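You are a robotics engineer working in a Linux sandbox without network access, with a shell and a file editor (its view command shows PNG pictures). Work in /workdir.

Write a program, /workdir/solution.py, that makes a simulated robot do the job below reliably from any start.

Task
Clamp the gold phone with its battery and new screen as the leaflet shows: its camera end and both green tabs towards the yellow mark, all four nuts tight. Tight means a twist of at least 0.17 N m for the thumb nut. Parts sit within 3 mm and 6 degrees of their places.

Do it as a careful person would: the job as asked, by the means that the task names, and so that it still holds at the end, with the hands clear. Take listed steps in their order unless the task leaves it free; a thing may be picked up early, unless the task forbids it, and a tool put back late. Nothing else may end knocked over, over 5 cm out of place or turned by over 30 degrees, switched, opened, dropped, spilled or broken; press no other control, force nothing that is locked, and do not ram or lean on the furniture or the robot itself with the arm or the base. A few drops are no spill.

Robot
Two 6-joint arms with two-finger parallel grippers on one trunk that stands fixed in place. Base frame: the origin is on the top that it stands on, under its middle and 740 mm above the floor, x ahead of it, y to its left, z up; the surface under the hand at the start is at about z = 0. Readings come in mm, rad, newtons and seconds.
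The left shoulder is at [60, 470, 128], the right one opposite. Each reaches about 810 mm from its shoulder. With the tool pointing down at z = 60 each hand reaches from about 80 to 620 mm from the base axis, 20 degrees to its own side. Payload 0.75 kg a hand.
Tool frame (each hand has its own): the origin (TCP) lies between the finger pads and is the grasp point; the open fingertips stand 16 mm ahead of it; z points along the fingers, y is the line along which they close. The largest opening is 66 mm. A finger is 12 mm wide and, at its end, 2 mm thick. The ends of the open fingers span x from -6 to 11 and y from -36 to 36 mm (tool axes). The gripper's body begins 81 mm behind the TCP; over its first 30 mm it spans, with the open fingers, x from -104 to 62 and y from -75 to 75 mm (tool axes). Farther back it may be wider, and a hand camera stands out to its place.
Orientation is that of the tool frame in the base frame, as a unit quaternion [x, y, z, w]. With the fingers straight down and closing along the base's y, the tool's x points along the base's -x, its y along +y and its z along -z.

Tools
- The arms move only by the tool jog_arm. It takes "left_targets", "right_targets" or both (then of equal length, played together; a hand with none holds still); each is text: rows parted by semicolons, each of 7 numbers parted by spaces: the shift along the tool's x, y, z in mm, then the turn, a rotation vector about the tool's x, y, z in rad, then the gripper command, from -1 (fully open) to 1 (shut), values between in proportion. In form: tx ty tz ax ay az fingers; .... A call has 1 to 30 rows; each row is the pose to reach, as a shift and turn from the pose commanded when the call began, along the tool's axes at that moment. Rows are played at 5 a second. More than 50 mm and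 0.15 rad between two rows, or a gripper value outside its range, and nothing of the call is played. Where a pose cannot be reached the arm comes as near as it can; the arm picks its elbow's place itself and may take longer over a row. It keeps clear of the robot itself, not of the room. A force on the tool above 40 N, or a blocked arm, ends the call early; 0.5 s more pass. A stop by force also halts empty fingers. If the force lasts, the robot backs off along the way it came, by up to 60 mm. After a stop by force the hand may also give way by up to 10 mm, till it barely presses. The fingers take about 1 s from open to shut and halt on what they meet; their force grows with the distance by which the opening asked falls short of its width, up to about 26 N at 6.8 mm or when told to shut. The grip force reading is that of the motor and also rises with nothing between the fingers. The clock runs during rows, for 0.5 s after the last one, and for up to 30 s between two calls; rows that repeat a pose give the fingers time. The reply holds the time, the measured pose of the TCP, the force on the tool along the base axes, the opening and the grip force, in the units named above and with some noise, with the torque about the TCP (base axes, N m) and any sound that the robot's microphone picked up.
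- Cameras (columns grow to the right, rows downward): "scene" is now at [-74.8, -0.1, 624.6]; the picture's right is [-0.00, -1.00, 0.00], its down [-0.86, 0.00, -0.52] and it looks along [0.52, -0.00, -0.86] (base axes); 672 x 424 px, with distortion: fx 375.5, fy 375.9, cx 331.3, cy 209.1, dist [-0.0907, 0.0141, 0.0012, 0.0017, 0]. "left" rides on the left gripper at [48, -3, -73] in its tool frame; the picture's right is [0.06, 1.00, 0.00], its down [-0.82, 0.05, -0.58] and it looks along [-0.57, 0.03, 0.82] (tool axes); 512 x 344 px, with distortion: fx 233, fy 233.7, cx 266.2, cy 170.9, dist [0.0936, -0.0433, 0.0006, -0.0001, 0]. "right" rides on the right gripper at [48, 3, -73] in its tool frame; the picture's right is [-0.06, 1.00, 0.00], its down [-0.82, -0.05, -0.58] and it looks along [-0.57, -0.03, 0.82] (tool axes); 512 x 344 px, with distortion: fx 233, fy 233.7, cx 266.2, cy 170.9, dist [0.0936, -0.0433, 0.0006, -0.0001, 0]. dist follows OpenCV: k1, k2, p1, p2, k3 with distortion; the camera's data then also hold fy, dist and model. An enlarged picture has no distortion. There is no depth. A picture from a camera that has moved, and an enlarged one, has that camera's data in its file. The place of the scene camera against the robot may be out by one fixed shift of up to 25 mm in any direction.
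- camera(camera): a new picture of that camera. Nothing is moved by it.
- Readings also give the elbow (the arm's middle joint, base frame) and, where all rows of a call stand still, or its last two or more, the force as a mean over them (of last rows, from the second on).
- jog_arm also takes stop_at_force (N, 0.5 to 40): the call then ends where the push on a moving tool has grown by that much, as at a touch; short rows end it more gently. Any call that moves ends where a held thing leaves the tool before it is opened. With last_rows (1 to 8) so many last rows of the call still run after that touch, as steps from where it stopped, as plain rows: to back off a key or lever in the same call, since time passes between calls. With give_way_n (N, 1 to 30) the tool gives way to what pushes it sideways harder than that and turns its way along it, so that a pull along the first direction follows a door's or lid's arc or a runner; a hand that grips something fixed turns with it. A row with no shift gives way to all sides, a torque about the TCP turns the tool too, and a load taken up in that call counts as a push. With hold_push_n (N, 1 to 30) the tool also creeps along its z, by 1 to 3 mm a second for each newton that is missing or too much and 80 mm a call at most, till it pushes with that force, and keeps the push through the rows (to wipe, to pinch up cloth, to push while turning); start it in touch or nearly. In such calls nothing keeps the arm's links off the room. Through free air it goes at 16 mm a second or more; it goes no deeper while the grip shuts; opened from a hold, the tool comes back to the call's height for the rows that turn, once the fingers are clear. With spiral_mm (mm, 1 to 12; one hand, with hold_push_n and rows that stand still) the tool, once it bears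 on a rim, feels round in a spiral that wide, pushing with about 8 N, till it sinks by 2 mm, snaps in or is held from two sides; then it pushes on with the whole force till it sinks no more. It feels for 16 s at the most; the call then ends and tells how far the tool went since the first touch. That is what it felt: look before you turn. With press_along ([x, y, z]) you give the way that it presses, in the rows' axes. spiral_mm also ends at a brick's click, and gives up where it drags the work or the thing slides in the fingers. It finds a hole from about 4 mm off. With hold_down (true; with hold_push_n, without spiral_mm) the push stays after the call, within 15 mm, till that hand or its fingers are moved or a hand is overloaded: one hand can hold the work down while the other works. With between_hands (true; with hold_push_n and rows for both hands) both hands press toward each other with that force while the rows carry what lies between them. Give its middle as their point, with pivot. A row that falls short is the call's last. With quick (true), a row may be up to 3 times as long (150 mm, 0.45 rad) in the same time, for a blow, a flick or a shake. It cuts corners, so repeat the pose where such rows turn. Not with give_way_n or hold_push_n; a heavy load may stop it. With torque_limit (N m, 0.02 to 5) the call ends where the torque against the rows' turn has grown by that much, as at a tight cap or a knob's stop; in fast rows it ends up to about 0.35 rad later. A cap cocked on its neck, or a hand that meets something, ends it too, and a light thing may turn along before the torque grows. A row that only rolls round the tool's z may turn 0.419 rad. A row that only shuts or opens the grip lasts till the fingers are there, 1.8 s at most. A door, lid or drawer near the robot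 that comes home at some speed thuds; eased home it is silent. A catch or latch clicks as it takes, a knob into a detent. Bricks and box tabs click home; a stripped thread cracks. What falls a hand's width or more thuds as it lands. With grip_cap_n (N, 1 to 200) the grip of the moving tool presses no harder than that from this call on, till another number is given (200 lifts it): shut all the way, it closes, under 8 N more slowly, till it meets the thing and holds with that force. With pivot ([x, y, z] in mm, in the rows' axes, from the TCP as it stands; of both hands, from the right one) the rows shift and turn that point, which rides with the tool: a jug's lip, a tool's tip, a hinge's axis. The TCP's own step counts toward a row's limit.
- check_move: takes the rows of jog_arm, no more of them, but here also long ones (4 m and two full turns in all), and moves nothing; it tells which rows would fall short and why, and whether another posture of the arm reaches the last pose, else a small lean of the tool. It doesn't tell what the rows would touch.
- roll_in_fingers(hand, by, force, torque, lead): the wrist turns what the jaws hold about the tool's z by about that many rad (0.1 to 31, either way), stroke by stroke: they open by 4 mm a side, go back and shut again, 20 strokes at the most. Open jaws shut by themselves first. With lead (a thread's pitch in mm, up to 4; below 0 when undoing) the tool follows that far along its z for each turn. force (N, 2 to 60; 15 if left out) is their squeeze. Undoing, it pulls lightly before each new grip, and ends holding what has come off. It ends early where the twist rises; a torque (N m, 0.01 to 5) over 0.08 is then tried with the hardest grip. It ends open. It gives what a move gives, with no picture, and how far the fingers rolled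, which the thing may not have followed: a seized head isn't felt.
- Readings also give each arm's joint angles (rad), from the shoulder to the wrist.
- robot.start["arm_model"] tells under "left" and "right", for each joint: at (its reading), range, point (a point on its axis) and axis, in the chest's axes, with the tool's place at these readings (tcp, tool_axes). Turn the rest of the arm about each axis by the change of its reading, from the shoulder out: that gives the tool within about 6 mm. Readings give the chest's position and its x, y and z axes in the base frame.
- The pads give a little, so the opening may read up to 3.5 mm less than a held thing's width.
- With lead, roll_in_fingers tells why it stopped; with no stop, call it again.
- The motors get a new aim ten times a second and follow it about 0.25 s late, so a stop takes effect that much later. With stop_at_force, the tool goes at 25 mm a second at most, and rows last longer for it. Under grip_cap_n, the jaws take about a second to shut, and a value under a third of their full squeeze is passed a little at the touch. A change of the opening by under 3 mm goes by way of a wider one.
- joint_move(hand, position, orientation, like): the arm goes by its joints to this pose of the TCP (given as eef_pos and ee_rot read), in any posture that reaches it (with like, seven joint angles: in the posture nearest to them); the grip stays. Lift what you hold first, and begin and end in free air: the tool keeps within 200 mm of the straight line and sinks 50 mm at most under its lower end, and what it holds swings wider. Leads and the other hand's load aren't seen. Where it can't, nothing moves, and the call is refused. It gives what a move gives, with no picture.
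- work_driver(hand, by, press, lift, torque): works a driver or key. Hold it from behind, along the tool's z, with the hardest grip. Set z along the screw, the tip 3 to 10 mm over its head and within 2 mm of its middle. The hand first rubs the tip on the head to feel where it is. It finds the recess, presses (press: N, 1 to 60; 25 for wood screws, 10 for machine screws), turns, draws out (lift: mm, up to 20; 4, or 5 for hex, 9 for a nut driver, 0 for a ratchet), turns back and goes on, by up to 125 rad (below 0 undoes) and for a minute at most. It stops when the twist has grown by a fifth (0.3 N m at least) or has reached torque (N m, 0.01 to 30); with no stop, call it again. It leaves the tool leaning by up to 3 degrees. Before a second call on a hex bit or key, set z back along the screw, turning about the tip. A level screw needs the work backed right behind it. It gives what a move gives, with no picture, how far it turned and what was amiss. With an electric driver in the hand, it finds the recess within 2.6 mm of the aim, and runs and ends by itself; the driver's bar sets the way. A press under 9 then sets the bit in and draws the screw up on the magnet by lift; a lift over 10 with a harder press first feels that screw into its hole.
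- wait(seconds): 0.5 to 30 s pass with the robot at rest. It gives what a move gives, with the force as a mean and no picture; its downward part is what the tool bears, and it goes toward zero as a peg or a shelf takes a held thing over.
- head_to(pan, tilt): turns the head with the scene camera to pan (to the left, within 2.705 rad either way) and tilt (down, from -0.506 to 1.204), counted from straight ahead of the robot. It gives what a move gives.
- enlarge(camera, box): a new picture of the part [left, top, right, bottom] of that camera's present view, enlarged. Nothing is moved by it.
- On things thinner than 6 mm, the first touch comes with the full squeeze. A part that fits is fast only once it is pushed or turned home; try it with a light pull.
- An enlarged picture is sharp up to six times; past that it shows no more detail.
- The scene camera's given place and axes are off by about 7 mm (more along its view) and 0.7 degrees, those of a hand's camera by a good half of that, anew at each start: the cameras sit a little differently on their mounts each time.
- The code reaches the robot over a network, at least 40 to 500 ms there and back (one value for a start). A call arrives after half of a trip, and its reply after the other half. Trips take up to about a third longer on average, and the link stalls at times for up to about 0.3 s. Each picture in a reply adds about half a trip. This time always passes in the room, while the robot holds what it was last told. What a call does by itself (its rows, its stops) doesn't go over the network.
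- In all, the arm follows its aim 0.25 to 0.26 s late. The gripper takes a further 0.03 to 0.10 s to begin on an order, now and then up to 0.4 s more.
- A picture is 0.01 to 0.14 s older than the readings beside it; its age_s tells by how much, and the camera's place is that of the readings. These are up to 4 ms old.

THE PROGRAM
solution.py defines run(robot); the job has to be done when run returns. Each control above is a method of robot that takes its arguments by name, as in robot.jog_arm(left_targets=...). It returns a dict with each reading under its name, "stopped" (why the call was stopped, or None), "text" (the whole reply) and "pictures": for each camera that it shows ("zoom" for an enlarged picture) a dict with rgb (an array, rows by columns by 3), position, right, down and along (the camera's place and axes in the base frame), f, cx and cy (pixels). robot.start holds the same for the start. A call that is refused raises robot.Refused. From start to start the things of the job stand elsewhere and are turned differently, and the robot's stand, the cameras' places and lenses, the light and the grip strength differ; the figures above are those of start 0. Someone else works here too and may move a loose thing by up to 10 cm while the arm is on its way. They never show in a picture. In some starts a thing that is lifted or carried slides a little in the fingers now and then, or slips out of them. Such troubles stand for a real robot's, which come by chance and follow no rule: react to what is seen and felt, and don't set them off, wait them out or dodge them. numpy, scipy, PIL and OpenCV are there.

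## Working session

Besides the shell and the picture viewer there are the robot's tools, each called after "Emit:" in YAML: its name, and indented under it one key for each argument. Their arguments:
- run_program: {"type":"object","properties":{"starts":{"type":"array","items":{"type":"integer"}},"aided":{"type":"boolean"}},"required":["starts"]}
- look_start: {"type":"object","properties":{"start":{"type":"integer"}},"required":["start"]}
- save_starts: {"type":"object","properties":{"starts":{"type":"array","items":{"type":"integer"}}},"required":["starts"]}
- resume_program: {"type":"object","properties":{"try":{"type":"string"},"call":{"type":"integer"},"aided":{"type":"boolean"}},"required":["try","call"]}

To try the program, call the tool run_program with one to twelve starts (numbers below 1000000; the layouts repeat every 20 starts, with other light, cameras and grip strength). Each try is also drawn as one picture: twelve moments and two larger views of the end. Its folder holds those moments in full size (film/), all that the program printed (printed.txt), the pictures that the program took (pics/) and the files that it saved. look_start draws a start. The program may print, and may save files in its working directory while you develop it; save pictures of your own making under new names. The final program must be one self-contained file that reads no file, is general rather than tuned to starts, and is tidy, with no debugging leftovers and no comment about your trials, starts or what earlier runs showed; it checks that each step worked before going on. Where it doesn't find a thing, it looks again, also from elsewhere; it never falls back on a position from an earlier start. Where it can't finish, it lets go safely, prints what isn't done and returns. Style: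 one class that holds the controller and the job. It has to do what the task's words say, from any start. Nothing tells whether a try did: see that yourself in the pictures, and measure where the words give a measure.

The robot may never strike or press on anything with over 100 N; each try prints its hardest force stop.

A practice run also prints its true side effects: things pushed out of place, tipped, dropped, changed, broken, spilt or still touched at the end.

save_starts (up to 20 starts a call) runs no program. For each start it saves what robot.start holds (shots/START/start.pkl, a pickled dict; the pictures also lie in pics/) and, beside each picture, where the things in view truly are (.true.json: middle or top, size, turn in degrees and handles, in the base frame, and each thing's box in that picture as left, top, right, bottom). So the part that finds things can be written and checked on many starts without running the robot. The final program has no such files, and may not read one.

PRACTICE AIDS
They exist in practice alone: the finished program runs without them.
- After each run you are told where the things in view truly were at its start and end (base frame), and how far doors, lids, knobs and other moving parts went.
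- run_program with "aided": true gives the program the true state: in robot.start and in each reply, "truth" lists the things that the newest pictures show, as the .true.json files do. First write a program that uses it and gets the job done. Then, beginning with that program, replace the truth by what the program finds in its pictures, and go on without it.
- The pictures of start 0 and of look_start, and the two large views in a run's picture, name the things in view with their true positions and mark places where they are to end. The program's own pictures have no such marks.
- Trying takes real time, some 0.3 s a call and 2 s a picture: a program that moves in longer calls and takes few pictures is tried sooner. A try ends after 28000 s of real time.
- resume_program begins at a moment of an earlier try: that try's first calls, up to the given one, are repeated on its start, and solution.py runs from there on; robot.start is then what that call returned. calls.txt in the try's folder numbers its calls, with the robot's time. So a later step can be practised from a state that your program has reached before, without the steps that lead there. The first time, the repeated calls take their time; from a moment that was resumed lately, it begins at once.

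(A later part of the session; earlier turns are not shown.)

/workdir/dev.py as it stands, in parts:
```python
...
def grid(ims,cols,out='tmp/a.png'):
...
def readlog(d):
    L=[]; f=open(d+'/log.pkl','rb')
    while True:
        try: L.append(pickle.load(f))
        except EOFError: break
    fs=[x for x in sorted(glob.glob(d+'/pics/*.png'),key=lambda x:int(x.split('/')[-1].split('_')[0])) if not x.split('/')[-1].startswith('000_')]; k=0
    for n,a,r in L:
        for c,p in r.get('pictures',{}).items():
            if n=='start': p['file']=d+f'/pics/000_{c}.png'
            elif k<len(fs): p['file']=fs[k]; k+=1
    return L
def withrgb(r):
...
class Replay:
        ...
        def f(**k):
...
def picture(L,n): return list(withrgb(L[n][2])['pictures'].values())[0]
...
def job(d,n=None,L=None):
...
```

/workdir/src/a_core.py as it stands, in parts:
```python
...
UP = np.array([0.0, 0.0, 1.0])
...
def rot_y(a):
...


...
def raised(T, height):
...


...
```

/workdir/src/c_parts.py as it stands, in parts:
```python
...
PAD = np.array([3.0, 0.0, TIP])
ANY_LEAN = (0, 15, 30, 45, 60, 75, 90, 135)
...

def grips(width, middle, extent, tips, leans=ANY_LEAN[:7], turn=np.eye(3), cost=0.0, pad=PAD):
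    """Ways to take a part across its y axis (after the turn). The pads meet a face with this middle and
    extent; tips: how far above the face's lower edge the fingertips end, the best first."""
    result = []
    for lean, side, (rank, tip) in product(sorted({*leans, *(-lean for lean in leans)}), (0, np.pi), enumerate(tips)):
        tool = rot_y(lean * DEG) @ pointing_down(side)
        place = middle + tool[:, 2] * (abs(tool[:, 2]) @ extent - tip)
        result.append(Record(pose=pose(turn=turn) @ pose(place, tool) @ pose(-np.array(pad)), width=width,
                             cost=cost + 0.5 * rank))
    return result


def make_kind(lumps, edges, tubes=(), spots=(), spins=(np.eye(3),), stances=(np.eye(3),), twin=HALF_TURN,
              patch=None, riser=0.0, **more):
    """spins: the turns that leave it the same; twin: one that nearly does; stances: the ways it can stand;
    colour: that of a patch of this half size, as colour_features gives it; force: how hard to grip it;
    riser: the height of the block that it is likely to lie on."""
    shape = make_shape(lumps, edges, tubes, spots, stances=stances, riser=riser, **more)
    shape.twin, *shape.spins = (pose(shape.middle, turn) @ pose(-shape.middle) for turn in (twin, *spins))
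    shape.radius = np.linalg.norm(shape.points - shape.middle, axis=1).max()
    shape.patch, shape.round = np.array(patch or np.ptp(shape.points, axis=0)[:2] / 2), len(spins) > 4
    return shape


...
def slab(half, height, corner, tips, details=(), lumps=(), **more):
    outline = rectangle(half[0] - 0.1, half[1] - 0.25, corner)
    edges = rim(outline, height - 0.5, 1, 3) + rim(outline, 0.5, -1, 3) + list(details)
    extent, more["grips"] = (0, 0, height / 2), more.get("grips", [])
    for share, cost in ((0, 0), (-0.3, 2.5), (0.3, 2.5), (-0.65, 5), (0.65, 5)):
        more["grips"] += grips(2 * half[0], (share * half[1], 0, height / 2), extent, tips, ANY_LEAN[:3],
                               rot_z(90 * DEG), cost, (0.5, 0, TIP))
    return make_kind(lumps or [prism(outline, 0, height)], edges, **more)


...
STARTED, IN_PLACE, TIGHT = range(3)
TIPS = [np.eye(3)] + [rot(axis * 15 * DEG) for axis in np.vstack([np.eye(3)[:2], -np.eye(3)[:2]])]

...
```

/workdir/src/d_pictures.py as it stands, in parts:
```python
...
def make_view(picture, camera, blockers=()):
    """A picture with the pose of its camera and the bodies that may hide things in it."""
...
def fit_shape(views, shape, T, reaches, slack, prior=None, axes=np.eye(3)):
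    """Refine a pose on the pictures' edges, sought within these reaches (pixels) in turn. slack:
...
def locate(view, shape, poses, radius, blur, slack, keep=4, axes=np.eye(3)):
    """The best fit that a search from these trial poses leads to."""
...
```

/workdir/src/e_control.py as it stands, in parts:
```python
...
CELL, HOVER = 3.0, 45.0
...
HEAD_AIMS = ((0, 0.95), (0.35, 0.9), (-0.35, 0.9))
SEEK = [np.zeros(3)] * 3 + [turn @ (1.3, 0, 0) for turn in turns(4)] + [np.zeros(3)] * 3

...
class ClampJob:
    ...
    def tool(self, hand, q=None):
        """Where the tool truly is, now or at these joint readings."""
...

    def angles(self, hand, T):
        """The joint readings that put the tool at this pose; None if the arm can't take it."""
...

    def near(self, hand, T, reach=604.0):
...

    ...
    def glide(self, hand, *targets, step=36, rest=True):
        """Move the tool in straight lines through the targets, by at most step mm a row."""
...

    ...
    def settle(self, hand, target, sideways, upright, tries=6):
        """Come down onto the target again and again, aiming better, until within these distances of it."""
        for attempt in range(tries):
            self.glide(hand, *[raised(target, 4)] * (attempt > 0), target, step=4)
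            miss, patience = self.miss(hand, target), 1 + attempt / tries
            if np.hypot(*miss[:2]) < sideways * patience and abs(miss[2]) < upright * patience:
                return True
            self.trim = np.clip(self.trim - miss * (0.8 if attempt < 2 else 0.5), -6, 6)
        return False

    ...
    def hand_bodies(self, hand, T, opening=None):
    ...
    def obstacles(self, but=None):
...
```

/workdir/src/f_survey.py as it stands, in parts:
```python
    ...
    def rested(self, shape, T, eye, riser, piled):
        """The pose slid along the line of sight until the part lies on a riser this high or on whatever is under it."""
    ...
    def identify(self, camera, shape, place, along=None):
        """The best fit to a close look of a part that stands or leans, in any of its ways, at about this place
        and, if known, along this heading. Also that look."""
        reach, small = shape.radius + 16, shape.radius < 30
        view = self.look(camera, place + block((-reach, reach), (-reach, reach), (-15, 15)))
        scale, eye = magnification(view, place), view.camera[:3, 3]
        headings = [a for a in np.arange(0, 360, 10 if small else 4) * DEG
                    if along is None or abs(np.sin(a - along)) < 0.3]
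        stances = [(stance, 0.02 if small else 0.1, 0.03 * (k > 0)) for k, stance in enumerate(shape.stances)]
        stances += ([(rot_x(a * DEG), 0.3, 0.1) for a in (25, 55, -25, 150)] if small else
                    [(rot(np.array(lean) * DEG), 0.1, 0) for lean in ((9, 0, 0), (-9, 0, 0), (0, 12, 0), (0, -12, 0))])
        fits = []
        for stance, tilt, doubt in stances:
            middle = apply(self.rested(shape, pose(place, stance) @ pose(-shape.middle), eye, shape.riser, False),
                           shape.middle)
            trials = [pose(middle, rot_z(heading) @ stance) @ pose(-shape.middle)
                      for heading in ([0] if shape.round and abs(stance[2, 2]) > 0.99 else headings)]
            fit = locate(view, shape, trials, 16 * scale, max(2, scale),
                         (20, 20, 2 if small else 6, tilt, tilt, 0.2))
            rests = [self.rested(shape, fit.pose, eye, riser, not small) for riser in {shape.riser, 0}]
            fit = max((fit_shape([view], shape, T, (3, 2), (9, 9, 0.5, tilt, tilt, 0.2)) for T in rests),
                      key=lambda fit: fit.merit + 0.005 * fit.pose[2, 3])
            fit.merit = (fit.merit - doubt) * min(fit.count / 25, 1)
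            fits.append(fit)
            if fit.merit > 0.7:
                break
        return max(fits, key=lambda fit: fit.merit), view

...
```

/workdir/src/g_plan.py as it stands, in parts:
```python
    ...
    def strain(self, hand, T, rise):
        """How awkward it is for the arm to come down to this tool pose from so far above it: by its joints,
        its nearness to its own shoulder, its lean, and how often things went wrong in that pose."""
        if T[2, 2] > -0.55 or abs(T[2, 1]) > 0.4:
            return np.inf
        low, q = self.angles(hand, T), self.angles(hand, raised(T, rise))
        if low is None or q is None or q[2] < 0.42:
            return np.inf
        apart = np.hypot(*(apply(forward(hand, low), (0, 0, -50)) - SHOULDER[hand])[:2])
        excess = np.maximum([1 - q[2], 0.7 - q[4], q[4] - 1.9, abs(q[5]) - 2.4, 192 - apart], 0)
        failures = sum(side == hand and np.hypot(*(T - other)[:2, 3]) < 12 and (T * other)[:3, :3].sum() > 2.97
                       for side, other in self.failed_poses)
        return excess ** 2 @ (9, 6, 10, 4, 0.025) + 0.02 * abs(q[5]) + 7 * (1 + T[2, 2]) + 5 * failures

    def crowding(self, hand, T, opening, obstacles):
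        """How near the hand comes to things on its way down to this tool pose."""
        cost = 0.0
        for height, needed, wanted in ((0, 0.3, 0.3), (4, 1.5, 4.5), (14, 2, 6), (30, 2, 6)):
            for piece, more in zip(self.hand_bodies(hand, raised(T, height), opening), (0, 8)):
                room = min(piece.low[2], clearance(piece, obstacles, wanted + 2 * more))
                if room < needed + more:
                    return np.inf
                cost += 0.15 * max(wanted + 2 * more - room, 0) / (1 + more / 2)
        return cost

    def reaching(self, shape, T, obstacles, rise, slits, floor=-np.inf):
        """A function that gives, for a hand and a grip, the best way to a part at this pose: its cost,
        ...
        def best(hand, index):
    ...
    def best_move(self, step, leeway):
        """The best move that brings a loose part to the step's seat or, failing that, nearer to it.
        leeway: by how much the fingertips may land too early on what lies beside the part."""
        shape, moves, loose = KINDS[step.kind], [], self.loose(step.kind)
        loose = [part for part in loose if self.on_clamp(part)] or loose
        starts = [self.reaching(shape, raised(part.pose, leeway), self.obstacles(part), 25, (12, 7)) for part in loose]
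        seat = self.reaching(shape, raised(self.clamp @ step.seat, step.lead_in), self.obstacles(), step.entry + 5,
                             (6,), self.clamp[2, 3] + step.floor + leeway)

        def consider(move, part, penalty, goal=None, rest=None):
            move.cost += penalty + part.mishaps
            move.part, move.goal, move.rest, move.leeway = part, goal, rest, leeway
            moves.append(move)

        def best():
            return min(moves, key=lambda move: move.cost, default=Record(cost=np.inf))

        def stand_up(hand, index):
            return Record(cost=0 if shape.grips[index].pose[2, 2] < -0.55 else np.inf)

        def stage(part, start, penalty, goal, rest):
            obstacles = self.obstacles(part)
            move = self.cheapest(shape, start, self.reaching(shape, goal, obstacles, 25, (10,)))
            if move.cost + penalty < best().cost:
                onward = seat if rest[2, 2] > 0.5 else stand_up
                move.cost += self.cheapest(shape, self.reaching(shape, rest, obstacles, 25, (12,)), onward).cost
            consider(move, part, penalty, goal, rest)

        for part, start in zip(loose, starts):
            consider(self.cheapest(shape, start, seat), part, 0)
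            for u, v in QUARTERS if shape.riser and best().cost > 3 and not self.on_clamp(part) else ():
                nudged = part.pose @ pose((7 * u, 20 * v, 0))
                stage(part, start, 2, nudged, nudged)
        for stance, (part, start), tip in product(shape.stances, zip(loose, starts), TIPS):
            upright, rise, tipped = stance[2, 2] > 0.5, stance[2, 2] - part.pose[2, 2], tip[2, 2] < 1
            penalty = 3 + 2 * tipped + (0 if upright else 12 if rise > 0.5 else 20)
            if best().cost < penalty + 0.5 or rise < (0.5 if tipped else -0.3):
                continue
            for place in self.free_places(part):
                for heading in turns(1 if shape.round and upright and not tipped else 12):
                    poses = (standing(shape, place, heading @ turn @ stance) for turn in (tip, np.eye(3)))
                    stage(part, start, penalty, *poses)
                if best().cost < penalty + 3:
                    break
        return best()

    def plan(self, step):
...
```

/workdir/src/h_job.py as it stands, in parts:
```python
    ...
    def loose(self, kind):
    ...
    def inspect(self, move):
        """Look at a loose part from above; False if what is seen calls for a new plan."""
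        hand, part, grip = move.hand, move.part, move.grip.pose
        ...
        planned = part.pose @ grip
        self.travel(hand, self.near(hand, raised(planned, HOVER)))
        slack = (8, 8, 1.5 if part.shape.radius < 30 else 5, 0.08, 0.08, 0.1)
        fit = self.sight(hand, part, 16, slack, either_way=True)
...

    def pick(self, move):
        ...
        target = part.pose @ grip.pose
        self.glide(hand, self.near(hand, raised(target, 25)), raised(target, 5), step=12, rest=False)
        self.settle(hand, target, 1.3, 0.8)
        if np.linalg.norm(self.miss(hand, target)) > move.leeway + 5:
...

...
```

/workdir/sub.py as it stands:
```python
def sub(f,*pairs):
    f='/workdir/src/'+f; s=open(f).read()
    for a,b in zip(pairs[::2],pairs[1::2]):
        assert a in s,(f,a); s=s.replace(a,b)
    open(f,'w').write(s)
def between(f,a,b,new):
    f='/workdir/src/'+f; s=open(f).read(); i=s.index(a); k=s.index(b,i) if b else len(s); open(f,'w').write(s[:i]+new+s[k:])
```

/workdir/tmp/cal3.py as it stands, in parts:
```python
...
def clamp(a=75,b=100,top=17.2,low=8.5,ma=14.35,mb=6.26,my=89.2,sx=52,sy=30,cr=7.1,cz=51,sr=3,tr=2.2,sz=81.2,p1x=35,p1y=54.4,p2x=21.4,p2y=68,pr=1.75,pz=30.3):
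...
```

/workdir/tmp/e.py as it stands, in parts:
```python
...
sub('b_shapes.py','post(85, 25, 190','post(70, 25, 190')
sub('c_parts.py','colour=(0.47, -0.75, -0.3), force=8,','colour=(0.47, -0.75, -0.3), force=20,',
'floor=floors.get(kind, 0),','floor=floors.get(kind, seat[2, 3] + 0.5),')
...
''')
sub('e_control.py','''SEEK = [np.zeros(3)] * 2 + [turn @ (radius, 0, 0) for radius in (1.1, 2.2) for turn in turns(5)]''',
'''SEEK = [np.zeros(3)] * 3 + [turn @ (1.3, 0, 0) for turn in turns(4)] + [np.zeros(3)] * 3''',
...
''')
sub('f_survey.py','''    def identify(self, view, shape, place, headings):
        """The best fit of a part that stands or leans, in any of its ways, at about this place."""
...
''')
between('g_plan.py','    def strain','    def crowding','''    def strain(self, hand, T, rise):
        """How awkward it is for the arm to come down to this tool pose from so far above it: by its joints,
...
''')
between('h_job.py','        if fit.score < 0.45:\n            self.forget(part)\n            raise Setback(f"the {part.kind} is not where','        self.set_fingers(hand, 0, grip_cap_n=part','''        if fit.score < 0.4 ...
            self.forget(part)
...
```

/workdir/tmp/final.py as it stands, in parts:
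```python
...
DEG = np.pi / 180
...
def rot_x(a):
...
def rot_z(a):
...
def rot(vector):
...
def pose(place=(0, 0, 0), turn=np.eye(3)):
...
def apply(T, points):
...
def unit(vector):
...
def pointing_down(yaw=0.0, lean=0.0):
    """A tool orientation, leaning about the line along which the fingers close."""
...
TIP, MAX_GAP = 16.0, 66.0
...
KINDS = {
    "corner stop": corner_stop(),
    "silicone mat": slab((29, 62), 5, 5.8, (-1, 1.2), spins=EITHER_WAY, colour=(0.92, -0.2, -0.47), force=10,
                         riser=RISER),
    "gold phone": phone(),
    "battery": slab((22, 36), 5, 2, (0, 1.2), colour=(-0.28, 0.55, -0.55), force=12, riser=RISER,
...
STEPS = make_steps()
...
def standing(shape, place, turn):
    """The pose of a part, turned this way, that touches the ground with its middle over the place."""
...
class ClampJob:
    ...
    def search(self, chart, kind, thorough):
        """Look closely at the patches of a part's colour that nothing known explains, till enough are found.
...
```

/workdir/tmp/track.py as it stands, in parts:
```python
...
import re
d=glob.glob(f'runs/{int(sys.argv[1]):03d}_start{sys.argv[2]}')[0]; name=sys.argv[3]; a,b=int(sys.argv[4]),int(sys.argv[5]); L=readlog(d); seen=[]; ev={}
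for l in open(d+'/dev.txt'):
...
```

```bash
cd /workdir && ./sum.sh 26 48 171 300 | cut -c1-140; ls runs/026_start48/pics | sed -n '100,125p' | tr '\n' ' '
```

```text
171 sight corner stop score 0.85 n 113 [0.3 0.2 1.3 -0.7 0.4 -0.1]
171 PLAN 4 silicone mat left cost 0.9 at [286. 357. 16.] tilt 0 lean 0 0 seat
173 sight silicone mat score 0.97 n 87 [-1.8 0.9 -0.3 -0.2 0.9 -0.1]
176 settle True 2 miss [-0.59 0.5 -0.79] trim [0.87 -0.68 0.74]
177 fingers 0 gap 57.4 force 9.0
179 sight silicone mat score 0.96 n 79 [-1.2 0.2 0.3 0.2 0.1 -0.1]
179 STOPPED 180 stopped in row 21 (left hand): the held thing left the tool
181 SETBACK in seat stopped in row 21 (left hand): the held thing left the tool
182 fingers 0 gap 14.5 force 0.1
186 fingers 68 gap 65.7 force 0.0
191 ident scene silicone mat [354. -4. 56.] up 0.98 merit 0.42
192 ident scene silicone mat [356. -4. 53.] up 0.98 merit 0.44
193 ident scene silicone mat [353. -4. 56.] up 0.98 merit 0.42
194 ident scene silicone mat [353. -4. 56.] up 0.98 merit 0.43
195 ident scene silicone mat [356. -4. 53.] up 0.98 merit 0.43
196 ident scene silicone mat [374. -5. 52.] up 0.99 merit 0.41
197 ident scene silicone mat [353. -4. 56.] up 0.98 merit 0.42
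200 ident left silicone mat [363. 0. 59.] up 0.99 merit 0.36
201 ident left silicone mat [366. -0. 52.] up 1.0 merit 0.41
202 ident left silicone mat [381. -4. 53.] up 0.96 merit 0.42
203 ident left silicone mat [366. -1. 51.] up 1.0 merit 0.42
204 ident left silicone mat [366. -1. 52.] up 1.0 merit 0.4
205 ident left silicone mat [374. 2. 62.] up 0.93 merit 0.53
206 ident left silicone mat [375. 1. 62.] up 0.94 merit 0.57
206 SURVEY 20
206 PLAN 4 silicone mat left cost 5.74 at [374. 0. 59.] tilt 20 lean 26 15 seat
209 sight silicone mat score 0.49 n 54 [2. 0. 0.5 -0.1 1.2 -0.]
216 settle False 6 miss [2.53 1.91 1.31] trim [-1.29 -1.36 2.54]
217 fingers 0 gap 0.0 force 0.0
218 fingers 66.0 gap 65.7 force 0.1
220 fingers 0 gap 0.0 force 0.0
221 fingers 66.0 gap 66.0 force 0.1
223 fingers 0 gap 0.0 force 0.0
224 fingers 66.0 gap 65.7 force 0.0
224 SETBACK in pick the fingers do not meet the silicone mat as they should
228 ident scene silicone mat [372. -4. 54.] up 0.98 merit 0.37
229 ident scene silicone mat [353. -4. 56.] up 0.98 merit 0.42
230 ident scene silicone mat [374. -5. 52.] up 0.99 merit 0.4
231 ident scene silicone mat [374. -5. 52.] up 0.99 merit 0.4
232 ident scene silicone mat [356. -4. 53.] up 0.98 merit 0.43
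233 ident scene silicone mat [374. -5. 52.] up 0.99 merit 0.4
234 ident scene silicone mat [356. -4. 53.] up 0.98 merit 0.43
237 ident left silicone mat [373. 2. 62.] up 0.93 merit 0.53
238 ident left silicone mat [373. 1. 63.] up 0.93 merit 0.54
239 ident left silicone mat [373. 2. 63.] up 0.92 merit 0.5
240 ident left silicone mat [373. 2. 63.] up 0.92 merit 0.55
241 ident left silicone mat [376. 0. 56.] up 0.99 merit 0.45
242 ident left silicone mat [376. 0. 56.] up 0.99 merit 0.46
243 ident left silicone mat [372. 3. 63.] up 0.92 merit 0.5
243 SURVEY 20
243 SETBACK in plan no silicone mat is found within reach
247 ident scene silicone mat [354. -4. 56.] up 0.98 merit 0.42
248 ident scene silicone mat [354. -4. 56.] up 0.98 merit 0.41
249 ident scene silicone mat [356. -4. 53.] up 0.98 merit 0.43
250 ident scene silicone mat [353. -4. 56.] up 0.98 merit 0.43
251 ident scene silicone mat [354. -4. 56.] up 0.98 merit 0.43
252 ident scene silicone mat [354. -4. 56.] up 0.98 merit 0.42
253 ident scene silicone mat [356. -4. 53.] up 0.98 merit 0.44
256 ident left silicone mat [375. -0. 58.] up 0.96 merit 0.43
257 ident left silicone mat [376. 0. 55.] up 0.99 merit 0.47
258 ident left silicone mat [376. 0. 55.] up 0.99 merit 0.48
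259 ident left silicone mat [376. -0. 55.] up 0.99 merit 0.44
260 ident left silicone mat [373. -0. 60.] up 0.95 merit 0.43
261 ident left silicone mat [378. -0. 52.] up 1.0 merit 0.46
262 ident left silicone mat [376. 0. 54.] up 0.99 merit 0.46
262 SURVEY 20
262 PLAN 4 silicone mat left cost 6.0 at [376. 0. 52.] tilt 9 lean 10 15 seat
264 sight silicone mat score 0.59 n 43 [-13.7 -4.9 11.1 1.1 0.4 1.8]
264 SETBACK in plan no silicone mat is found within reach
268 ident scene silicone mat [353. -4. 56.] up 0.98 merit 0.42
269 ident scene silicone mat [374. -5. 52.] up 0.99 merit 0.4
270 ident scene silicone mat [353. -4. 56.] up 0.98 merit 0.42
271 ident scene silicone mat [356. -4. 53.] up 0.98 merit 0.43
272 ident scene silicone mat [356. -4. 53.] up 0.98 merit 0.42
273 ident scene silicone mat [354. -4. 56.] up 0.98 merit 0.42
274 ident scene silicone mat [353. -4. 56.] up 0.98 merit 0.42
277 ident left silicone mat [374. 1. 62.] up 0.95 merit 0.53
278 ident left silicone mat [380. -3. 54.] up 0.96 merit 0.45
279 ident left silicone mat [380. -3. 54.] up 0.96 merit 0.43
280 ident left silicone mat [380. -3. 54.] up 0.96 merit 0.45
281 ident left silicone mat [380. -3. 54.] up 0.96 merit 0.46
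282 ident left silicone mat [373. 1. 62.] up 0.93 merit 0.55
283 ident left silicone mat [374. -0. 61.] up 0.93 merit 0.57
283 SURVEY 20
283 PLAN 4 silicone mat left cost 11.19 at [373. -0. 58.] tilt 21 lean 28 15 seat
286 sight silicone mat score 0.88 n 89 [1.6 -3.3 -23.5 -70.6 -10.5 -165.]
286 SETBACK in plan no silicone mat is found within reach
290 ident scene silicone mat [353. -4. 56.] up 0.98 merit 0.41
291 ident scene silicone mat [353. -4. 56.] up 0.98 merit 0.41
292 ident scene silicone mat [353. -4. 56.] up 0.98 merit 0.42
293 ident scene silicone mat [353. -4. 56.] up 0.98 merit 0.42
294 ident scene silicone mat [353. -4. 56.] up 0.98 merit 0.42
295 ident scene silicone mat [356. -4. 53.] up 0.98 merit 0.41
296 ident scene silicone mat [356. -4. 53.] up 0.98 merit 0.44
299 ident left silicone mat [365. -1. 52.] up 1.0 merit 0.39
300 ident left silicone mat [364. -1. 52.] up 1.0 merit 0.42
48 
115_zoom.png 118_zoom.json 118_zoom.png 119_right.json 119_right.png 123_zoom.json 123_zoom.png 126_zoom.json 126_zoom.png 129_zoom.json 129_zoom.png 134_zoom.json 134_zoom.png 141_zoom.json 141_zoom.png 143_zoom.json 143_zoom.png 144_left.json 144_left.png 151_zoom.json 151_zoom.png 154_zoom.json 154_zoom.png 157_zoom.json 157_zoom.png 162_zoom.json 
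```

```bash
cd /workdir && cat tmp/track.py; cat > tmp/pp.py <<'P'
from dev import *
d=glob.glob(f'runs/{int(sys.argv[1]):03d}_start{sys.argv[2]}')[0]; L=readlog(d); ims=[]
for n in map(int,sys.argv[3:]):
    while not L[n][2].get('pictures'): n+=1
    im=picture(L,n)['rgb']; im=cv2.resize(im,(448,300),interpolation=cv2.INTER_AREA); cv2.putText(im,str(n),(4,24),0,.8,(255,255,0),2); ims.append(im)
grid(ims,3)
P
python3 -m tmp.pp 26 48 180 184 193 208 245 264
```

```text
from dev import *
import re
d=glob.glob(f'runs/{int(sys.argv[1]):03d}_start{sys.argv[2]}')[0]; name=sys.argv[3]; a,b=int(sys.argv[4]),int(sys.argv[5]); L=readlog(d); seen=[]; ev={}
for l in open(d+'/dev.txt'):
    m=re.match(r'\[(\d+) \d+s [^\]]*\] *(.*)',l)
    if m and a<=int(m[1])<=b and m[2].startswith(('PLAN','SETB','fingers','ident','sight','SURV')): ev.setdefault(int(m[1]),[]).append(re.sub(r' +',' ',m[2]).replace('[ ','[').replace(' ]',']').replace(name,'').replace('score ','')[:80])
for n in range(a,min(b+1,len(L))):
    new=[]
    for x in L[n][2].get('truth') or []:
        if name in x['name']:
            v=np.r_[x['centre'],x['tilt']/3]
            if all(np.abs(v-w).max()>2 for w in seen): seen.append(v); new.append(f"{np.array(x['centre']).astype(int).tolist()}t{x['tilt']}".replace(' ',''))
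    if new or n in ev: print(n,*new,'|','; '.join(ev.get(n,[])))
```

View /workdir/tmp/a.png

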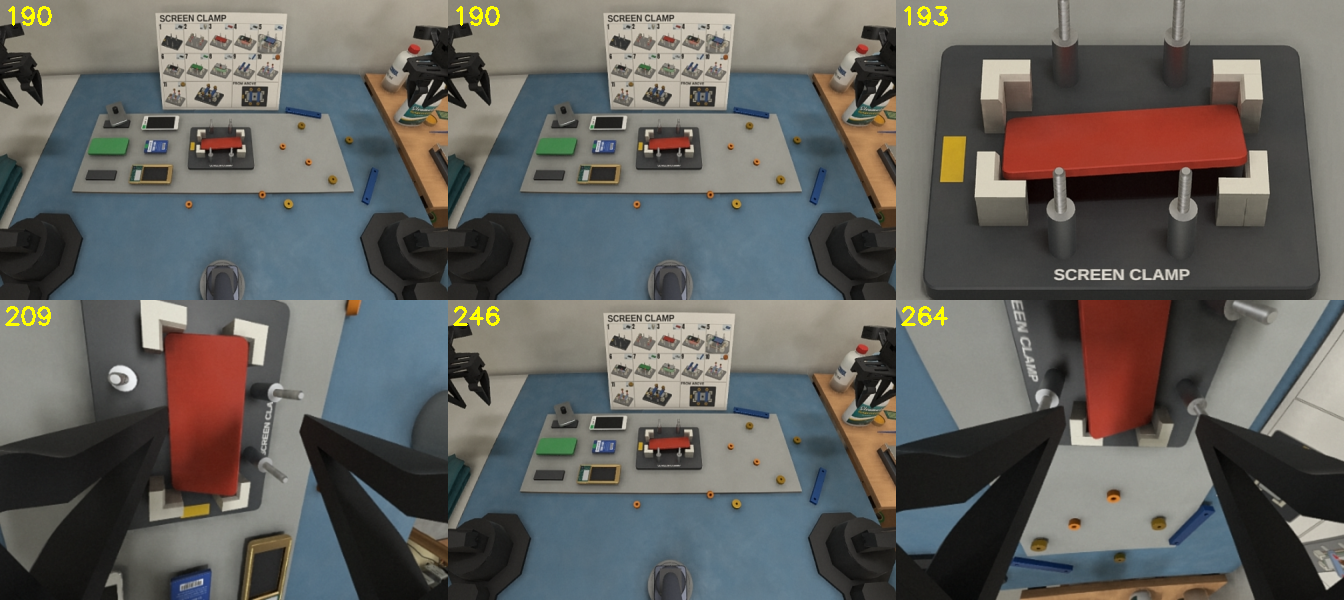

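```bash
cd /workdir && python3 -m tmp.track 26 48 "silicone mat" 179 200 | cut -c1-100 | head -8; python3 -m tmp.track 26 45 "silicone mat" 176 260 | cut -c1-170; grep -h -A3 "STOPPED" runs/02[0-6]_start*/dev.txt | grep -c "held thing left"; for f in runs/02[0-6]_start*/dev.txt; do python3 - $f <<'P'
import sys,re
k='';out=[]
for l in open(sys.argv[1]):
    m=re.search(r'PLAN (\d+) ',l)
    if m: k=m[1]
    m=re.search(r'SETBACK in (\w+) .*(row \d+).*held thing left|SETBACK in (\w+) .*has slipped',l)
    if m: out.append(f"{k}:{m[1] or m[3]}{(m[2] or '')[3:]}")
if out: print(sys.argv[1][5:-8],out)
P
done
```

```text
179 [279,360,46]t0 | sight  0.96 n 79 [-1.2 0.2 0.3 0.2 0.1 -0.1]
180 [370,0,37]t26 | 
181 | SETBACK in seat stopped in row 21 (left hand): the held thing left the tool; the
182 | fingers 0 gap 14.5 force 0.1
186 | fingers 68 gap 65.7 force 0.0
191 | ident scene  [354. -4. 56.] up 0.98 merit 0.42
192 | ident scene  [356. -4. 53.] up 0.98 merit 0.44
193 | ident scene  [353. -4. 56.] up 0.98 merit 0.42
176 [277,411,19]t0 | fingers 0 gap 57.5 force 9.3
177 [277,411,42]t0 | 
178 | sight  0.94 n 82 [-0.8 0.1 0.2 -0.1 -0.1 -0.1]
179 [373,88,43]t19 | 
180 | SETBACK in seat stopped in row 17 (left hand): the held thing left the tool; the
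181 | fingers 0 gap 2.4 force 0.1
185 | ident scene  [377. 90. 43.] up 0.95 merit 0.94; SURVEY 20; PLAN 4  left cost 10.06 at [377. 91. 41.] tilt 18 lean 4 15 [145. 60. 0.]
187 | sight  0.93 n 59 [-0.1 -0.2 -0.6 0.9 0.2 0.]
190 | fingers 0 gap 57.5 force 8.6
191 [373,95,45]t21 | 
192 | sight  0.77 n 40 [8.4 6.1 3.2 0.1 1.5 0.2]
194 | SETBACK in set_down stopped in row 1 (left hand): the held thing left the tool; 
195 | fingers 0 gap 0.0 force 0.0
199 | ident scene  [378. 98. 45.] up 0.94 merit 0.89; SURVEY 20; PLAN 4  left cost 10.0 at [378. 99. 42.] tilt 20 lean 20 0 [145. -40. 0.]
201 | sight  0.88 n 118 [0. -1. 1.2 0.2 0.5 0.6]
204 | fingers 0 gap 57.5 force 9.7
205 [373,104,49]t10 | 
206 [372,104,46]t22 | sight  0.47 n 55 [2.1 1.3 3.6 0. -17.5 -0.4]
208 | SETBACK in set_down stopped in row 1 (left hand): the held thing left the tool; 
209 | fingers 0 gap 0.0 force 7.7
213 | ident scene  [373. 106. 51.] up 0.92 merit 0.85; SURVEY 20; PLAN 4  left cost 7.04 at [373. 107. 48.] tilt 23 lean 38 15 seat
215 | sight  0.95 n 56 [2.9 0.5 -4.6 -0.4 0.4 -0.6]; PLAN 4  left cost 11.4 at [376. 107. 44.] tilt 22 lean 8 30 [145. 60. 0.]
217 | sight  0.9 n 79 [0.6 0.7 0.4 0.5 -0.1 -0.3]
220 | fingers 0 gap 57.5 force 8.5
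221 [372,105,72]t22 | 
222 | sight  0.9 n 67 [1.2 0. -0.3 0.1 1.4 -0.1]
223 [142,57,122]t3 | 
224 [140,58,23]t3 | 
225 | sight  0.89 n 69 [-0.1 0. 0.9 -0.1 -3.3 -0.1]
226 [141,59,4]t1 | 
228 | fingers 66.0 gap 65.8 force 0.1
229 | PLAN 4  left cost 0.57 at [145. 60. 0.] tilt 0 lean 0 0 seat
231 | sight  0.98 n 90 [0.5 0.5 2.3 -0.3 0.1 0.2]
235 | fingers 0 gap 57.5 force 8.1
236 [142,59,27]t0 | 
237 | sight  0.98 n 81 [-0.1 0.1 0.5 0.1 0.1 -0.]
238 [374,51,63]t0 | 
239 | sight  0.92 n 76 [-0.2 0. 0.1 0.1 0.1 0.]
241 [371,52,53]t0 | 
242 [372,52,50]t0 | 
243 [372,49,53]t0 | 
245 [371,53,46]t2 | 
246 | sight  0.94 n 79 [0.3 0. -0.3 0.1 1.7 -0.1]
247 [373,50,57]t2 | 
253 [372,51,42]t4 | 
254 | sight  0.92 n 75 [0.2 0. -0.5 -0.1 -5. 0.1]
255 [372,51,25]t2 | 
256 | sight  0.87 n 62 [-0.4 -0.1 0. 0.1 2.7 0.]
257 | fingers 64 gap 64.4 force 0.2
259 | sight  0.86 n 68 [-0.4 -0.1 0.3 0. 0.1 -0.1]; PLAN 5 gold phone left cost 0.08 at [281. 258. 17.] tilt 0 lean 0 0 seat
54
020_start12 ['17:pick 5']
020_start14 ['4:pick 5']
020_start4 ['5:seat 12']
021_start16 ['10:pick 4', '18:seat 8']
021_start5 ['6:seat 2']
023_start0 ['19:settle 8']
023_start3 ['18:seat 3']
023_start5 ['16:seat 2']
025_start14 ['10:seat 11']
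025_start23 ['11:seat 9', '18:seat 8']
025_start29 ['9:seat 9']
025_start38 ['15:pick 4']
025_start4 ['18:pick 5']
026_start45 ['4:seat 17', '4:set_down 1', '4:set_down 1', '11:pick 5', '11:pick 5', '11:seat 8']
026_start46 ['5:seat 11']
026_start48 ['4:seat 21']
026_start49 ['6:seat 9']
```

```bash
cd /workdir && cat src/exp10.py; sed -n '/^def fingers/,/^def clamp_shape/p' src/b_shapes.py; grep -n "^def locate" -A32 src/d_pictures.py; grep -n "^def raised" -A4 src/a_core.py; grep -n "^def height_above\|^def clearance" -A18 src/b_shapes.py
```

```text
START=int(os.getcwd().split('start')[-1])
FORCE={0:8,1:8,2:16,3:16,4:200,5:200,6:200,7:200}[START]; MODE='spiral' if START in (6,7) else 'wiggle'
KINDS['buffer ring'].force=FORCE
if START>=4: KINDS['thumb nut'].force=200
RES=open('res.pkl','wb'); rng=np.random.default_rng(START)
def wiggle(j,hand,target):
    radii=[0.8]+[1.3]*6+[2.2]*7+[1.2,0.6,0]
    j.lead(hand,[j.angles(hand,j.near(hand,trimmed(target,j.trim+r*rot_z(k)[:,0]))) for k,r in enumerate(radii)])
def insert(j,hand,step,spin):
    seat=j.clamp@step.seat@spin; a0=rng.uniform(0,6.3)
    for k,r in enumerate((0,1.2,1.2,1.2,2,2,2,2.8,2.8)):
        aside=r*rot_z(a0+k*2.09)[:,0]; target=pose(aside)@seat@inverse(j.hold.pose); above=step.entry+2.5; first=step.entry-5
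        h0=j.hold.pose; j.settle(hand,raised(target,above),0.7,1.0,2); m0=j.miss(hand,raised(target,above))
        j.glide(hand,raised(target,first),step=3); m1,t1=j.standing_off(hand,seat); h1=j.hold.pose; m2=t2=None
        if t1>first+3.2:
            if MODE=='wiggle': wiggle(j,hand,raised(target,first))
            else:
                g=1-2*j.opening[hand]/MAX_GAP; r_=j.call('jog_arm',**{hand+'_targets':f'0 0 0 0 0 0 {g};0 0 0 0 0 0 {g}'},hold_push_n=4,spiral_mm=3.5,press_along=(j.tool(hand)[:3,:3].T@-UP).tolist()); note(j,r_['text'][-250:]); j.stay(hand)
            m2,t2=j.standing_off(hand,seat)
        pickle.dump(dict(kind=step.kind,hand=hand,step=[s is step for s in STEPS].index(True),q=j.joints(hand),r=r,aside=aside,m0=m0,m1=m1,t1=t1-first,m2=m2,t2=None if t2 is None else t2-first,first=first,d1=dv(h0,h1),d2=dv(h1,j.hold.pose),gap=j.reading[hand+'_finger_gap'],tool=j.tool(hand),clamp=j.clamp),RES); RES.flush()
        j.glide(hand,raised(pose((j.tool(hand)-target)[:3,3]*(1,1,0))@target,above+4),step=6,rest=False)
    raise Setback('done')
ClampJob.insert=insert
_strain=ClampJob.strain
def strain(j,hand,T,rise):
    c=_strain(j,hand,T,rise)
    return c if c==np.inf else c+8*max(1.0-j.angles(hand,raised(T,rise))[2],0)**2
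ClampJob.strain=strain
def main(j):
    j.get_ready()
    for k in ((13,16,15,18) if START%2 else (14,19,12,17)):
        for _ in range(5):
            try: j.advance(STEPS[k])
            except Setback as e:
                try: j.let_go(); j.survey()
                except Setback: pass
                if str(e)=='done': break
        if j.reading['time_s']>850: break
def fingers(gap):
    lumps, edges = [], []
    for side in (1, -1):
        corner = partial(finger_corner, gap, side)
        lumps.append(np.array([corner(*which) for which in product((0, 1), (0, 1), (0, 68))]))
        root = ((20, 52), (27, 58.5), (29, 65), (22, 97), (-28, 97), (-28, 66), (-22, 52))
        lumps.append(np.array([(x, side * (gap / 2 + y), TIP - h) for x, h in root for y in (4, 2 + 0.39 * h)]))
        edges += line(corner(1, 1, 1), corner(1, 1, 22), (1, 0, 0), (0, side, 0.38), 1, -1)
        edges += line(corner(0, 0, 1), corner(0, 0, 22), (0, -side, 0), (-1, 0, 0.36), 1, -1)
        edges += line(corner(0, 0, 0), corner(1, 0, 0), (0, -side, 0), UP, 1, -1)
    return make_shape(lumps, edges, step=4)


PALM = make_shape([block((-30, 36), (-75, 75), (-111, -72)), block((-38, 38), (-42, 42), (-230, -111)),
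                   block((-106, -38), (-24, 24), (-125, -82)), block((30, 66), (-16, 16), (-100, -61))], step=12)

DARK, GREEN, YELLOW = (-0.58, -0.58, -0.58), (-0.7, 1.0, -0.3), (0.5, 0.5, -1.0)
TABLE_BLUE = (-0.27, 0.21, -0.19)
QUARTERS = ((-1, -1), (1, -1), (1, 1), (-1, 1))
RISER, PLATE_TOP, PIN_TOP, COLLAR_TOP, STUD_TOP = 8.0, 20.0, 31.9, 52.6, 82.7
STUDS = [(52.0 * u, 30.0 * v) for u, v in QUARTERS]


def clamp_shape():
197:def locate(view, shape, poses, radius, blur, slack, keep=4, axes=np.eye(3)):
198-    """The best fit that a search from these trial poses leads to."""
199-    reaches = [reach for reach in (12, 8, 5, 3) if reach <= 3 * blur] + [2, 2]
200-    best = Record(pose=poses[0], score=0.0, merit=0.0, count=0.0)
201-    for T in search_shape(view, shape, poses, radius, blur, keep):
202-        best = max(best, fit_shape([view], shape, T, reaches, slack, axes=axes), key=lambda fit: fit.merit)
203-    while True:
204-        again = fit_shape([view], shape, best.pose, reaches[:1] + reaches, slack, axes=axes)
205-        if again.merit < best.merit + 0.02:
206-            return best
207-        best = again
208-
209-
210-def refit(view, shape, T, doubt, slack, axes=np.eye(3), either_way=False):
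211-    """Fit a part that may lie so many mm from this pose and, if either_way, may lie the other way round."""
212-    scale = magnification(view, apply(T, shape.middle))
213-    reaches = (max(3 * scale // 2, 4), 4, 3, 2, 2)
214-    axis = axes[:, np.argmax(slack[3:])] * max(slack[3:])
215-    trials = [displaced(T, np.r_[axes[:, 2] * slack[2] * depth, axis * k])
216-              for depth, k in product((0, -1.6, 1.6), np.linspace(-1.5, 1.5, 7))]
217-    fit = fit_shape([view], shape, T, reaches, slack, axes=axes)
218-    found = locate(view, shape, trials, doubt * scale, max(2, scale), slack, 6, axes)
219-    fit = polish(view, shape, found if found.score > fit.score + 0.04 else fit, reaches[1:], slack, axes)
220-    if either_way and fit.merit < 0.9:
221-        twin = refit(view, shape, fit.pose @ shape.twin, 4, slack, axes)
222-        return twin if twin.merit > fit.merit + (0.04 if shape.round else 0.12) else fit
223-    return fit
224-
225-
226-def peaks(response, places, spacing, count):
227-    """The places of a map's highest values, with the values, at least spacing apart."""
228-    response, result = response.copy(), []
229-    for _ in range(count):
78:def raised(T, height):
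79-    return pose((0, 0, height)) @ T
80-
81-
82-def flattened(T):
84:def clearance(moving, others, enough):
85-    """The least distance between one body and the others, as far as it is less than enough."""
86-    least = enough
87-    for other in others:
88-        if (moving.low < other.high + least).all() and (other.low < moving.high + least).all():
89-            for a, b in ((moving, other), (other, moving)):
90-                near = a.points[((a.points > b.low - enough) & (a.points < b.high + enough)).all(1)]
91-                for solid in b.solids if len(near) else ():
92-                    least = min(least, (near @ solid[:, :3].T + solid[:, 3]).max(1).min())
93-    return least
94-
95-
96-def passage(points, ways, solid, grow=0.0):
97-    """Where the lines from the points along the ways enter and leave a solid, in lengths of the way."""
98-    rate = ways @ solid[:, :3].T + 1e-9
99-    t = (grow - points @ solid[:, :3].T - solid[:, 3]) / rate
100-    return np.where(rate < 0, t, -np.inf).max(1), np.where(rate > 0, t, np.inf).min(1)
101-
102-
103:def height_above(points, bodies):
104-    """How far the points can sink together before one of them meets the table or a body."""
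105-    least = points[:, 2].min()
106-    for other in bodies:
107-        if (points.min(0) < other.high)[:2].all() and (other.low < points.max(0))[:2].all():
108-            for solid in other.solids:
109-                enter, leave = passage(points, -UP, solid, -0.5)
110-                least = min(least, enter[enter < leave].min(initial=np.inf) - 0.5)
111-    return least
112-
113-
114-def finger_corner(gap, side, front, outer, height):
115-    return np.array([8.2 + 0.22 * height if front else -2 - 0.36 * height,
116-                     side * (gap / 2 + (1.75 + 0.38 * height if outer else 0.2 + 0.1 * height)), TIP - height])
117-
118-
119-@lru_cache(None)
120-def fingers(gap):
121-    lumps, edges = [], []
```

```bash
cd /workdir && cp src/f_survey.py tmp/f_survey_old.py && python3 - <<'P'
from sub import *
between('f_survey.py','        stances += ([(rot_x(a * DEG)','            fit.merit = (fit.merit - doubt)','''        stances += ([(rot_x(a * DEG), 0.3, 0.1) for a in (25, 55, -25, 150)] if small else
                    [(rot(lean), 0.15, 0) for lean in LEANS])
        fits = []
        for stance, tilt, doubt in stances:
            middle = apply(self.rested(shape, pose(place, stance) @ pose(-shape.middle), eye, shape.riser, False),
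                           shape.middle)
            wedged = not small and tilt > 0.1 and middle[2] > 40
            trials = [pose(middle + depth * unit(middle - eye), rot_z(heading) @ stance) @ pose(-shape.middle)
                      for heading in ([0] if shape.round and abs(stance[2, 2]) > 0.99 else headings)
                      for depth in ((0, 12, 24) if wedged else (0,))]
            free = locate(view, shape, trials, 16 * scale, max(2, scale),
                          (20, 20, 2 if small else 12 if wedged else 6, tilt, tilt, 0.2))
            rests = [self.rested(shape, free.pose, eye, riser, not small) for riser in {shape.riser, 0}]
            fit = max((fit_shape([view], shape, T, (3, 2), (9, 9, 0.5, tilt, tilt, 0.2)) for T in rests),
                      key=lambda fit: fit.merit + 0.005 * fit.pose[2, 3])
            if wedged and free.merit > fit.merit + 0.1:
                fit = free
''')
sub('e_control.py','SEEK = [','''LEANS = [np.array([x, y, 0]) * sign * DEG for x, y in ((9, 0), (0, 12), (0, 28), (22, 0), (0, 45), (16, 25), (16, -25))
         for sign in (1, -1)]
SEEK = [''')
P
cat > tmp/t2.py <<'P'
from dev import *
d='runs/026_start48'; L=readlog(d)
for n,cam in ((191,'scene'),(196,'scene'),(200,'left'),(205,'left'),(237,'left'),(258,'left'),(278,'left')):
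    j=job(d,n,L); j.hold=None; j.clamp=np.eye(4); j.parts=[p for p in j.parts if p.kind!='silicone mat']
    j.call=lambda name,**k:withrgb(L[n][2]); j.robot.start=withrgb(L[0][2])
    T=j.scene.camera if cam=='scene' else j.tool(cam)@j.mount[cam]
    v=make_view(picture(L,n),T,j.obstacles()+([] if cam=='scene' else j.hand_bodies(cam,j.tool(cam))[:1])); j.look=lambda *a,**k:v
    eye=T[:3,3]; true=np.array([-2,0,37.]); place=eye+(true-eye)*(eye[2]-15)/(eye[2]-37)+(3,-3,0)
    t=time.time(); f,_=j.identify(cam,KINDS['silicone mat'],place,0.0)
    print(n,round(f.merit,2),apply(f.pose,KINDS['silicone mat'].middle),f.pose[:3,2],round(time.time()-t,1))
P
python3 -m tmp.t2; grep -n "^def best_patch" -A14 src/d_pictures.py
```

```text
191 0.91 [-4.23 -1.21 40.36] [0.43 0.06 0.9 ] 1.2
196 0.91 [-4.22 -1.19 40.34] [0.43 0.06 0.9 ] 1.2
200 0.91 [-0.3   0.02 37.37] [0.43 0.07 0.9 ] 3.0
205 0.91 [-0.36 -0.81 37.3 ] [0.43 0.07 0.9 ] 3.0
237 0.91 [-1.11 -1.37 37.77] [0.43 0.07 0.9 ] 3.1
258 0.91 [-2.39 -0.62 37.3 ] [0.44 0.07 0.9 ] 3.0
278 0.89 [-1.73 -0.18 39.17] [0.44 0.06 0.9 ] 3.0
266:def best_patch(seen, half, cell):
267-    """The cell and heading at which a rectangle of this half size takes in most of a map, and its border least."""
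268-    span = np.arange(-(max(half) + 24) // cell, (max(half) + 24) // cell + 1) * cell
269-    options = []
270-    for heading in np.arange(0, np.pi, 10 * DEG) if max(half) > 30 else [0]:
271-        offset = abs(level_grid(span, span, 0) @ rot_z(heading))[..., :2]
272-        outside, weight = (offset - half).max(-1), 1 - 0.1 * np.square(offset / half).sum(-1)
273-        response = cv2.filter2D(seen, -1, np.float32(weight * (outside < 2) - 0.5 * ((outside > 4) & (outside < 13))))
274-        options.append((response.max(), np.unravel_index(response.argmax(), seen.shape), heading))
275-    return max(options)[1:]
276-
277-
278-def level_grid(xs, ys, z):
279-    return np.stack(np.meshgrid(xs, ys, [z]), -1)[:, :, 0].astype(float)
280-
```

```bash
cd /workdir && python3 - <<'P'
from sub import *
sub('a_core.py','def flattened(T):','''def backed(T, height):
    """A tool pose drawn back upward, but not along the line on which its fingers close."""
    return pose(height * unit(UP - T[:3, 1] * T[2, 1])) @ T


def flattened(T):''')
sub('g_plan.py','abs(T[2, 1]) > 0.4:','abs(T[2, 1]) > 0.65:','self.angles(hand, raised(T, rise))','self.angles(hand, backed(T, rise))','self.hand_bodies(hand, raised(T, height), opening)','self.hand_bodies(hand, backed(T, height), opening)',
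 '+ 7 * (1 + T[2, 2]) + 5 * failures','+ 7 * (1 + T[2, 2]) + 5 * failures')
sub('h_job.py','self.near(hand, raised(planned, HOVER))','self.near(hand, backed(planned, HOVER))',
'''        self.glide(hand, self.near(hand, raised(target, 25)), raised(target, 5), step=12, rest=False)
        self.settle(hand, target, 1.3, 0.8)''','''        self.glide(hand, self.near(hand, backed(target, 25)), backed(target, 5), step=12, rest=False)
        self.settle(hand, target, 1.3, 0.8)''')
sub('e_control.py','*[raised(target, 4)] * (attempt > 0)','*[backed(target, 4)] * (attempt > 0)')
P
cat > tmp/t3.py <<'P'
from dev import *
d='runs/026_start48'; L=readlog(d)
for tilt,x,yaw in ((26,-1,2),(-26,1,2),(33,-6,0),(-33,6,0),(40,-12,0),(-40,12,0),(48,-16,0)):
    j=job(d,206,L); j.hold=None; j.clamp=np.eye(4); p=j.loose('silicone mat')[0]
    p.pose=standing(p.shape,np.array([x,0,20.]),rot_z(yaw*DEG)@rot_y(tilt*DEG))
    t=time.time()
    try:
        m=j.plan(STEPS[4]); T=p.pose@m.take.spin@m.grip.pose
        print(tilt,m.hand,round(m.cost,1),m.leeway,m.goal is None,T[:3,2],T[2,1].round(2),round(time.time()-t,1))
    except Setback as e: print(tilt,e,round(time.time()-t,1))
P
python3 -m tmp.t3
```

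```text
26 no silicone mat is found within reach 1.6
-26 right 2.8 2.5 True [ 0.44  0.02 -0.9 ] -0.44 1.3
33 no silicone mat is found within reach 1.5
-33 no silicone mat is found within reach 7.6
40 no silicone mat is found within reach 1.4
-40 no silicone mat is found within reach 4.8
48 no silicone mat is found within reach 1.0
```

```bash
cd /workdir && python3 - <<'P'
from sub import *
between('c_parts.py','def grips(','def make_kind','''def grips(width, middle, extent, tips, leans=ANY_LEAN[:7], turn=np.eye(3), cost=0.0, pad=PAD, askew=0.0):
    """Ways to take a part across its y axis (after the turn), or askew to it. The pads meet a face with this
    middle and extent; tips: how far above the face's lower edge the fingertips end, the best first."""
    result = []
    for lean, side, (rank, tip) in product(sorted({*leans, *(-lean for lean in leans)}), (0, np.pi), enumerate(tips)):
        tool = rot_y(lean * DEG) @ pointing_down(side) @ rot_x(askew)
        place = middle + tool[:, 2] * (abs(tool[:, 2]) @ extent - tip)
        result.append(Record(pose=pose(turn=turn) @ pose(place, tool) @ pose(-np.array(pad)), width=width,
                             cost=cost + 0.5 * rank, askew=askew))
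    return result


''')
between('c_parts.py','    extent, more["grips"] = (0, 0, height / 2)','    return make_kind(lumps or','''    ways = [(share, 0, 8 * abs(share)) for share in (0, -0.3, 0.3, -0.65, 0.65)]
    ways += [(0, askew * DEG, abs(askew) / 10) for askew in (-15, 15, -30, 30)]
    for share, askew, cost in ways:
        width = 2 * half[0] * np.cos(askew) + height * abs(np.sin(askew))
        more["grips"] = more.get("grips", []) + grips(
            width, (share * half[1], 0, height / 2), (0, half[0], height / 2), tips, ANY_LEAN[:3], rot_z(90 * DEG),
            cost, (0.5, 0, TIP), askew)
''')
sub('c_parts.py','TIPS = [np.eye(3)] + [rot(axis * 15 * DEG) for axis in np.vstack([np.eye(3)[:2], -np.eye(3)[:2]])]',
'TIPS = [rot_y(a * DEG) for a in (0, 15, -15, 30, -30)] + [rot_x(a * DEG) for a in (15, -15)]')
sub('g_plan.py','''        seat = self.reaching(shape, raised(self.clamp @ step.seat, step.lead_in), self.obstacles(), step.entry + 5,
                             (6,), self.clamp[2, 3] + step.floor + leeway)
''','''        at_seat = self.reaching(shape, raised(self.clamp @ step.seat, step.lead_in), self.obstacles(), step.entry + 5,
                                (6,), self.clamp[2, 3] + step.floor + leeway)

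        def seat(hand, index):
            return Record(cost=np.inf) if shape.grips[index].askew else at_seat(hand, index)

        def stand_up(hand, index):
            return Record(cost=0 if shape.grips[index].pose[2, 2] < -0.55 else np.inf)
''','''        def stand_up(hand, index):
            return Record(cost=0 if shape.grips[index].pose[2, 2] < -0.55 else np.inf)

        def stage(''','''        def stage(''',
'''            upright, rise, tipped = stance[2, 2] > 0.5, stance[2, 2] - part.pose[2, 2], tip[2, 2] < 1
            penalty = 3 + 2 * tipped + (0 if upright else 12 if rise > 0.5 else 20)
            if best().cost < penalty + 0.5 or rise < (0.5 if tipped else -0.3):
''','''            upright, rise, tipped = stance[2, 2] > 0.5, stance[2, 2] - part.pose[2, 2], np.arccos(tip[2, 2])
            penalty = 3 + 8 * tipped + (0 if upright else 12 if rise > 0.5 else 20)
            least_rise = -0.3 if not tipped else 0.03 if shape.riser else 0.5 if tipped < 0.3 else np.inf
            if best().cost < penalty + 0.5 or rise < least_rise:
''')
P
sed -i 's/print(tilt,m.hand,/print(tilt,round(m.grip.askew\/DEG),m.hand,/' tmp/t3.py; python3 -m tmp.t3
```

```text
26 no silicone mat is found within reach 6.1
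-26 0 right 2.8 2.5 True [ 0.44  0.02 -0.9 ] -0.44 3.0
33 no silicone mat is found within reach 14.0
-33 no silicone mat is found within reach 37.2
40 no silicone mat is found within reach 6.2
-40 no silicone mat is found within reach 18.3
48 no silicone mat is found within reach 5.6
```

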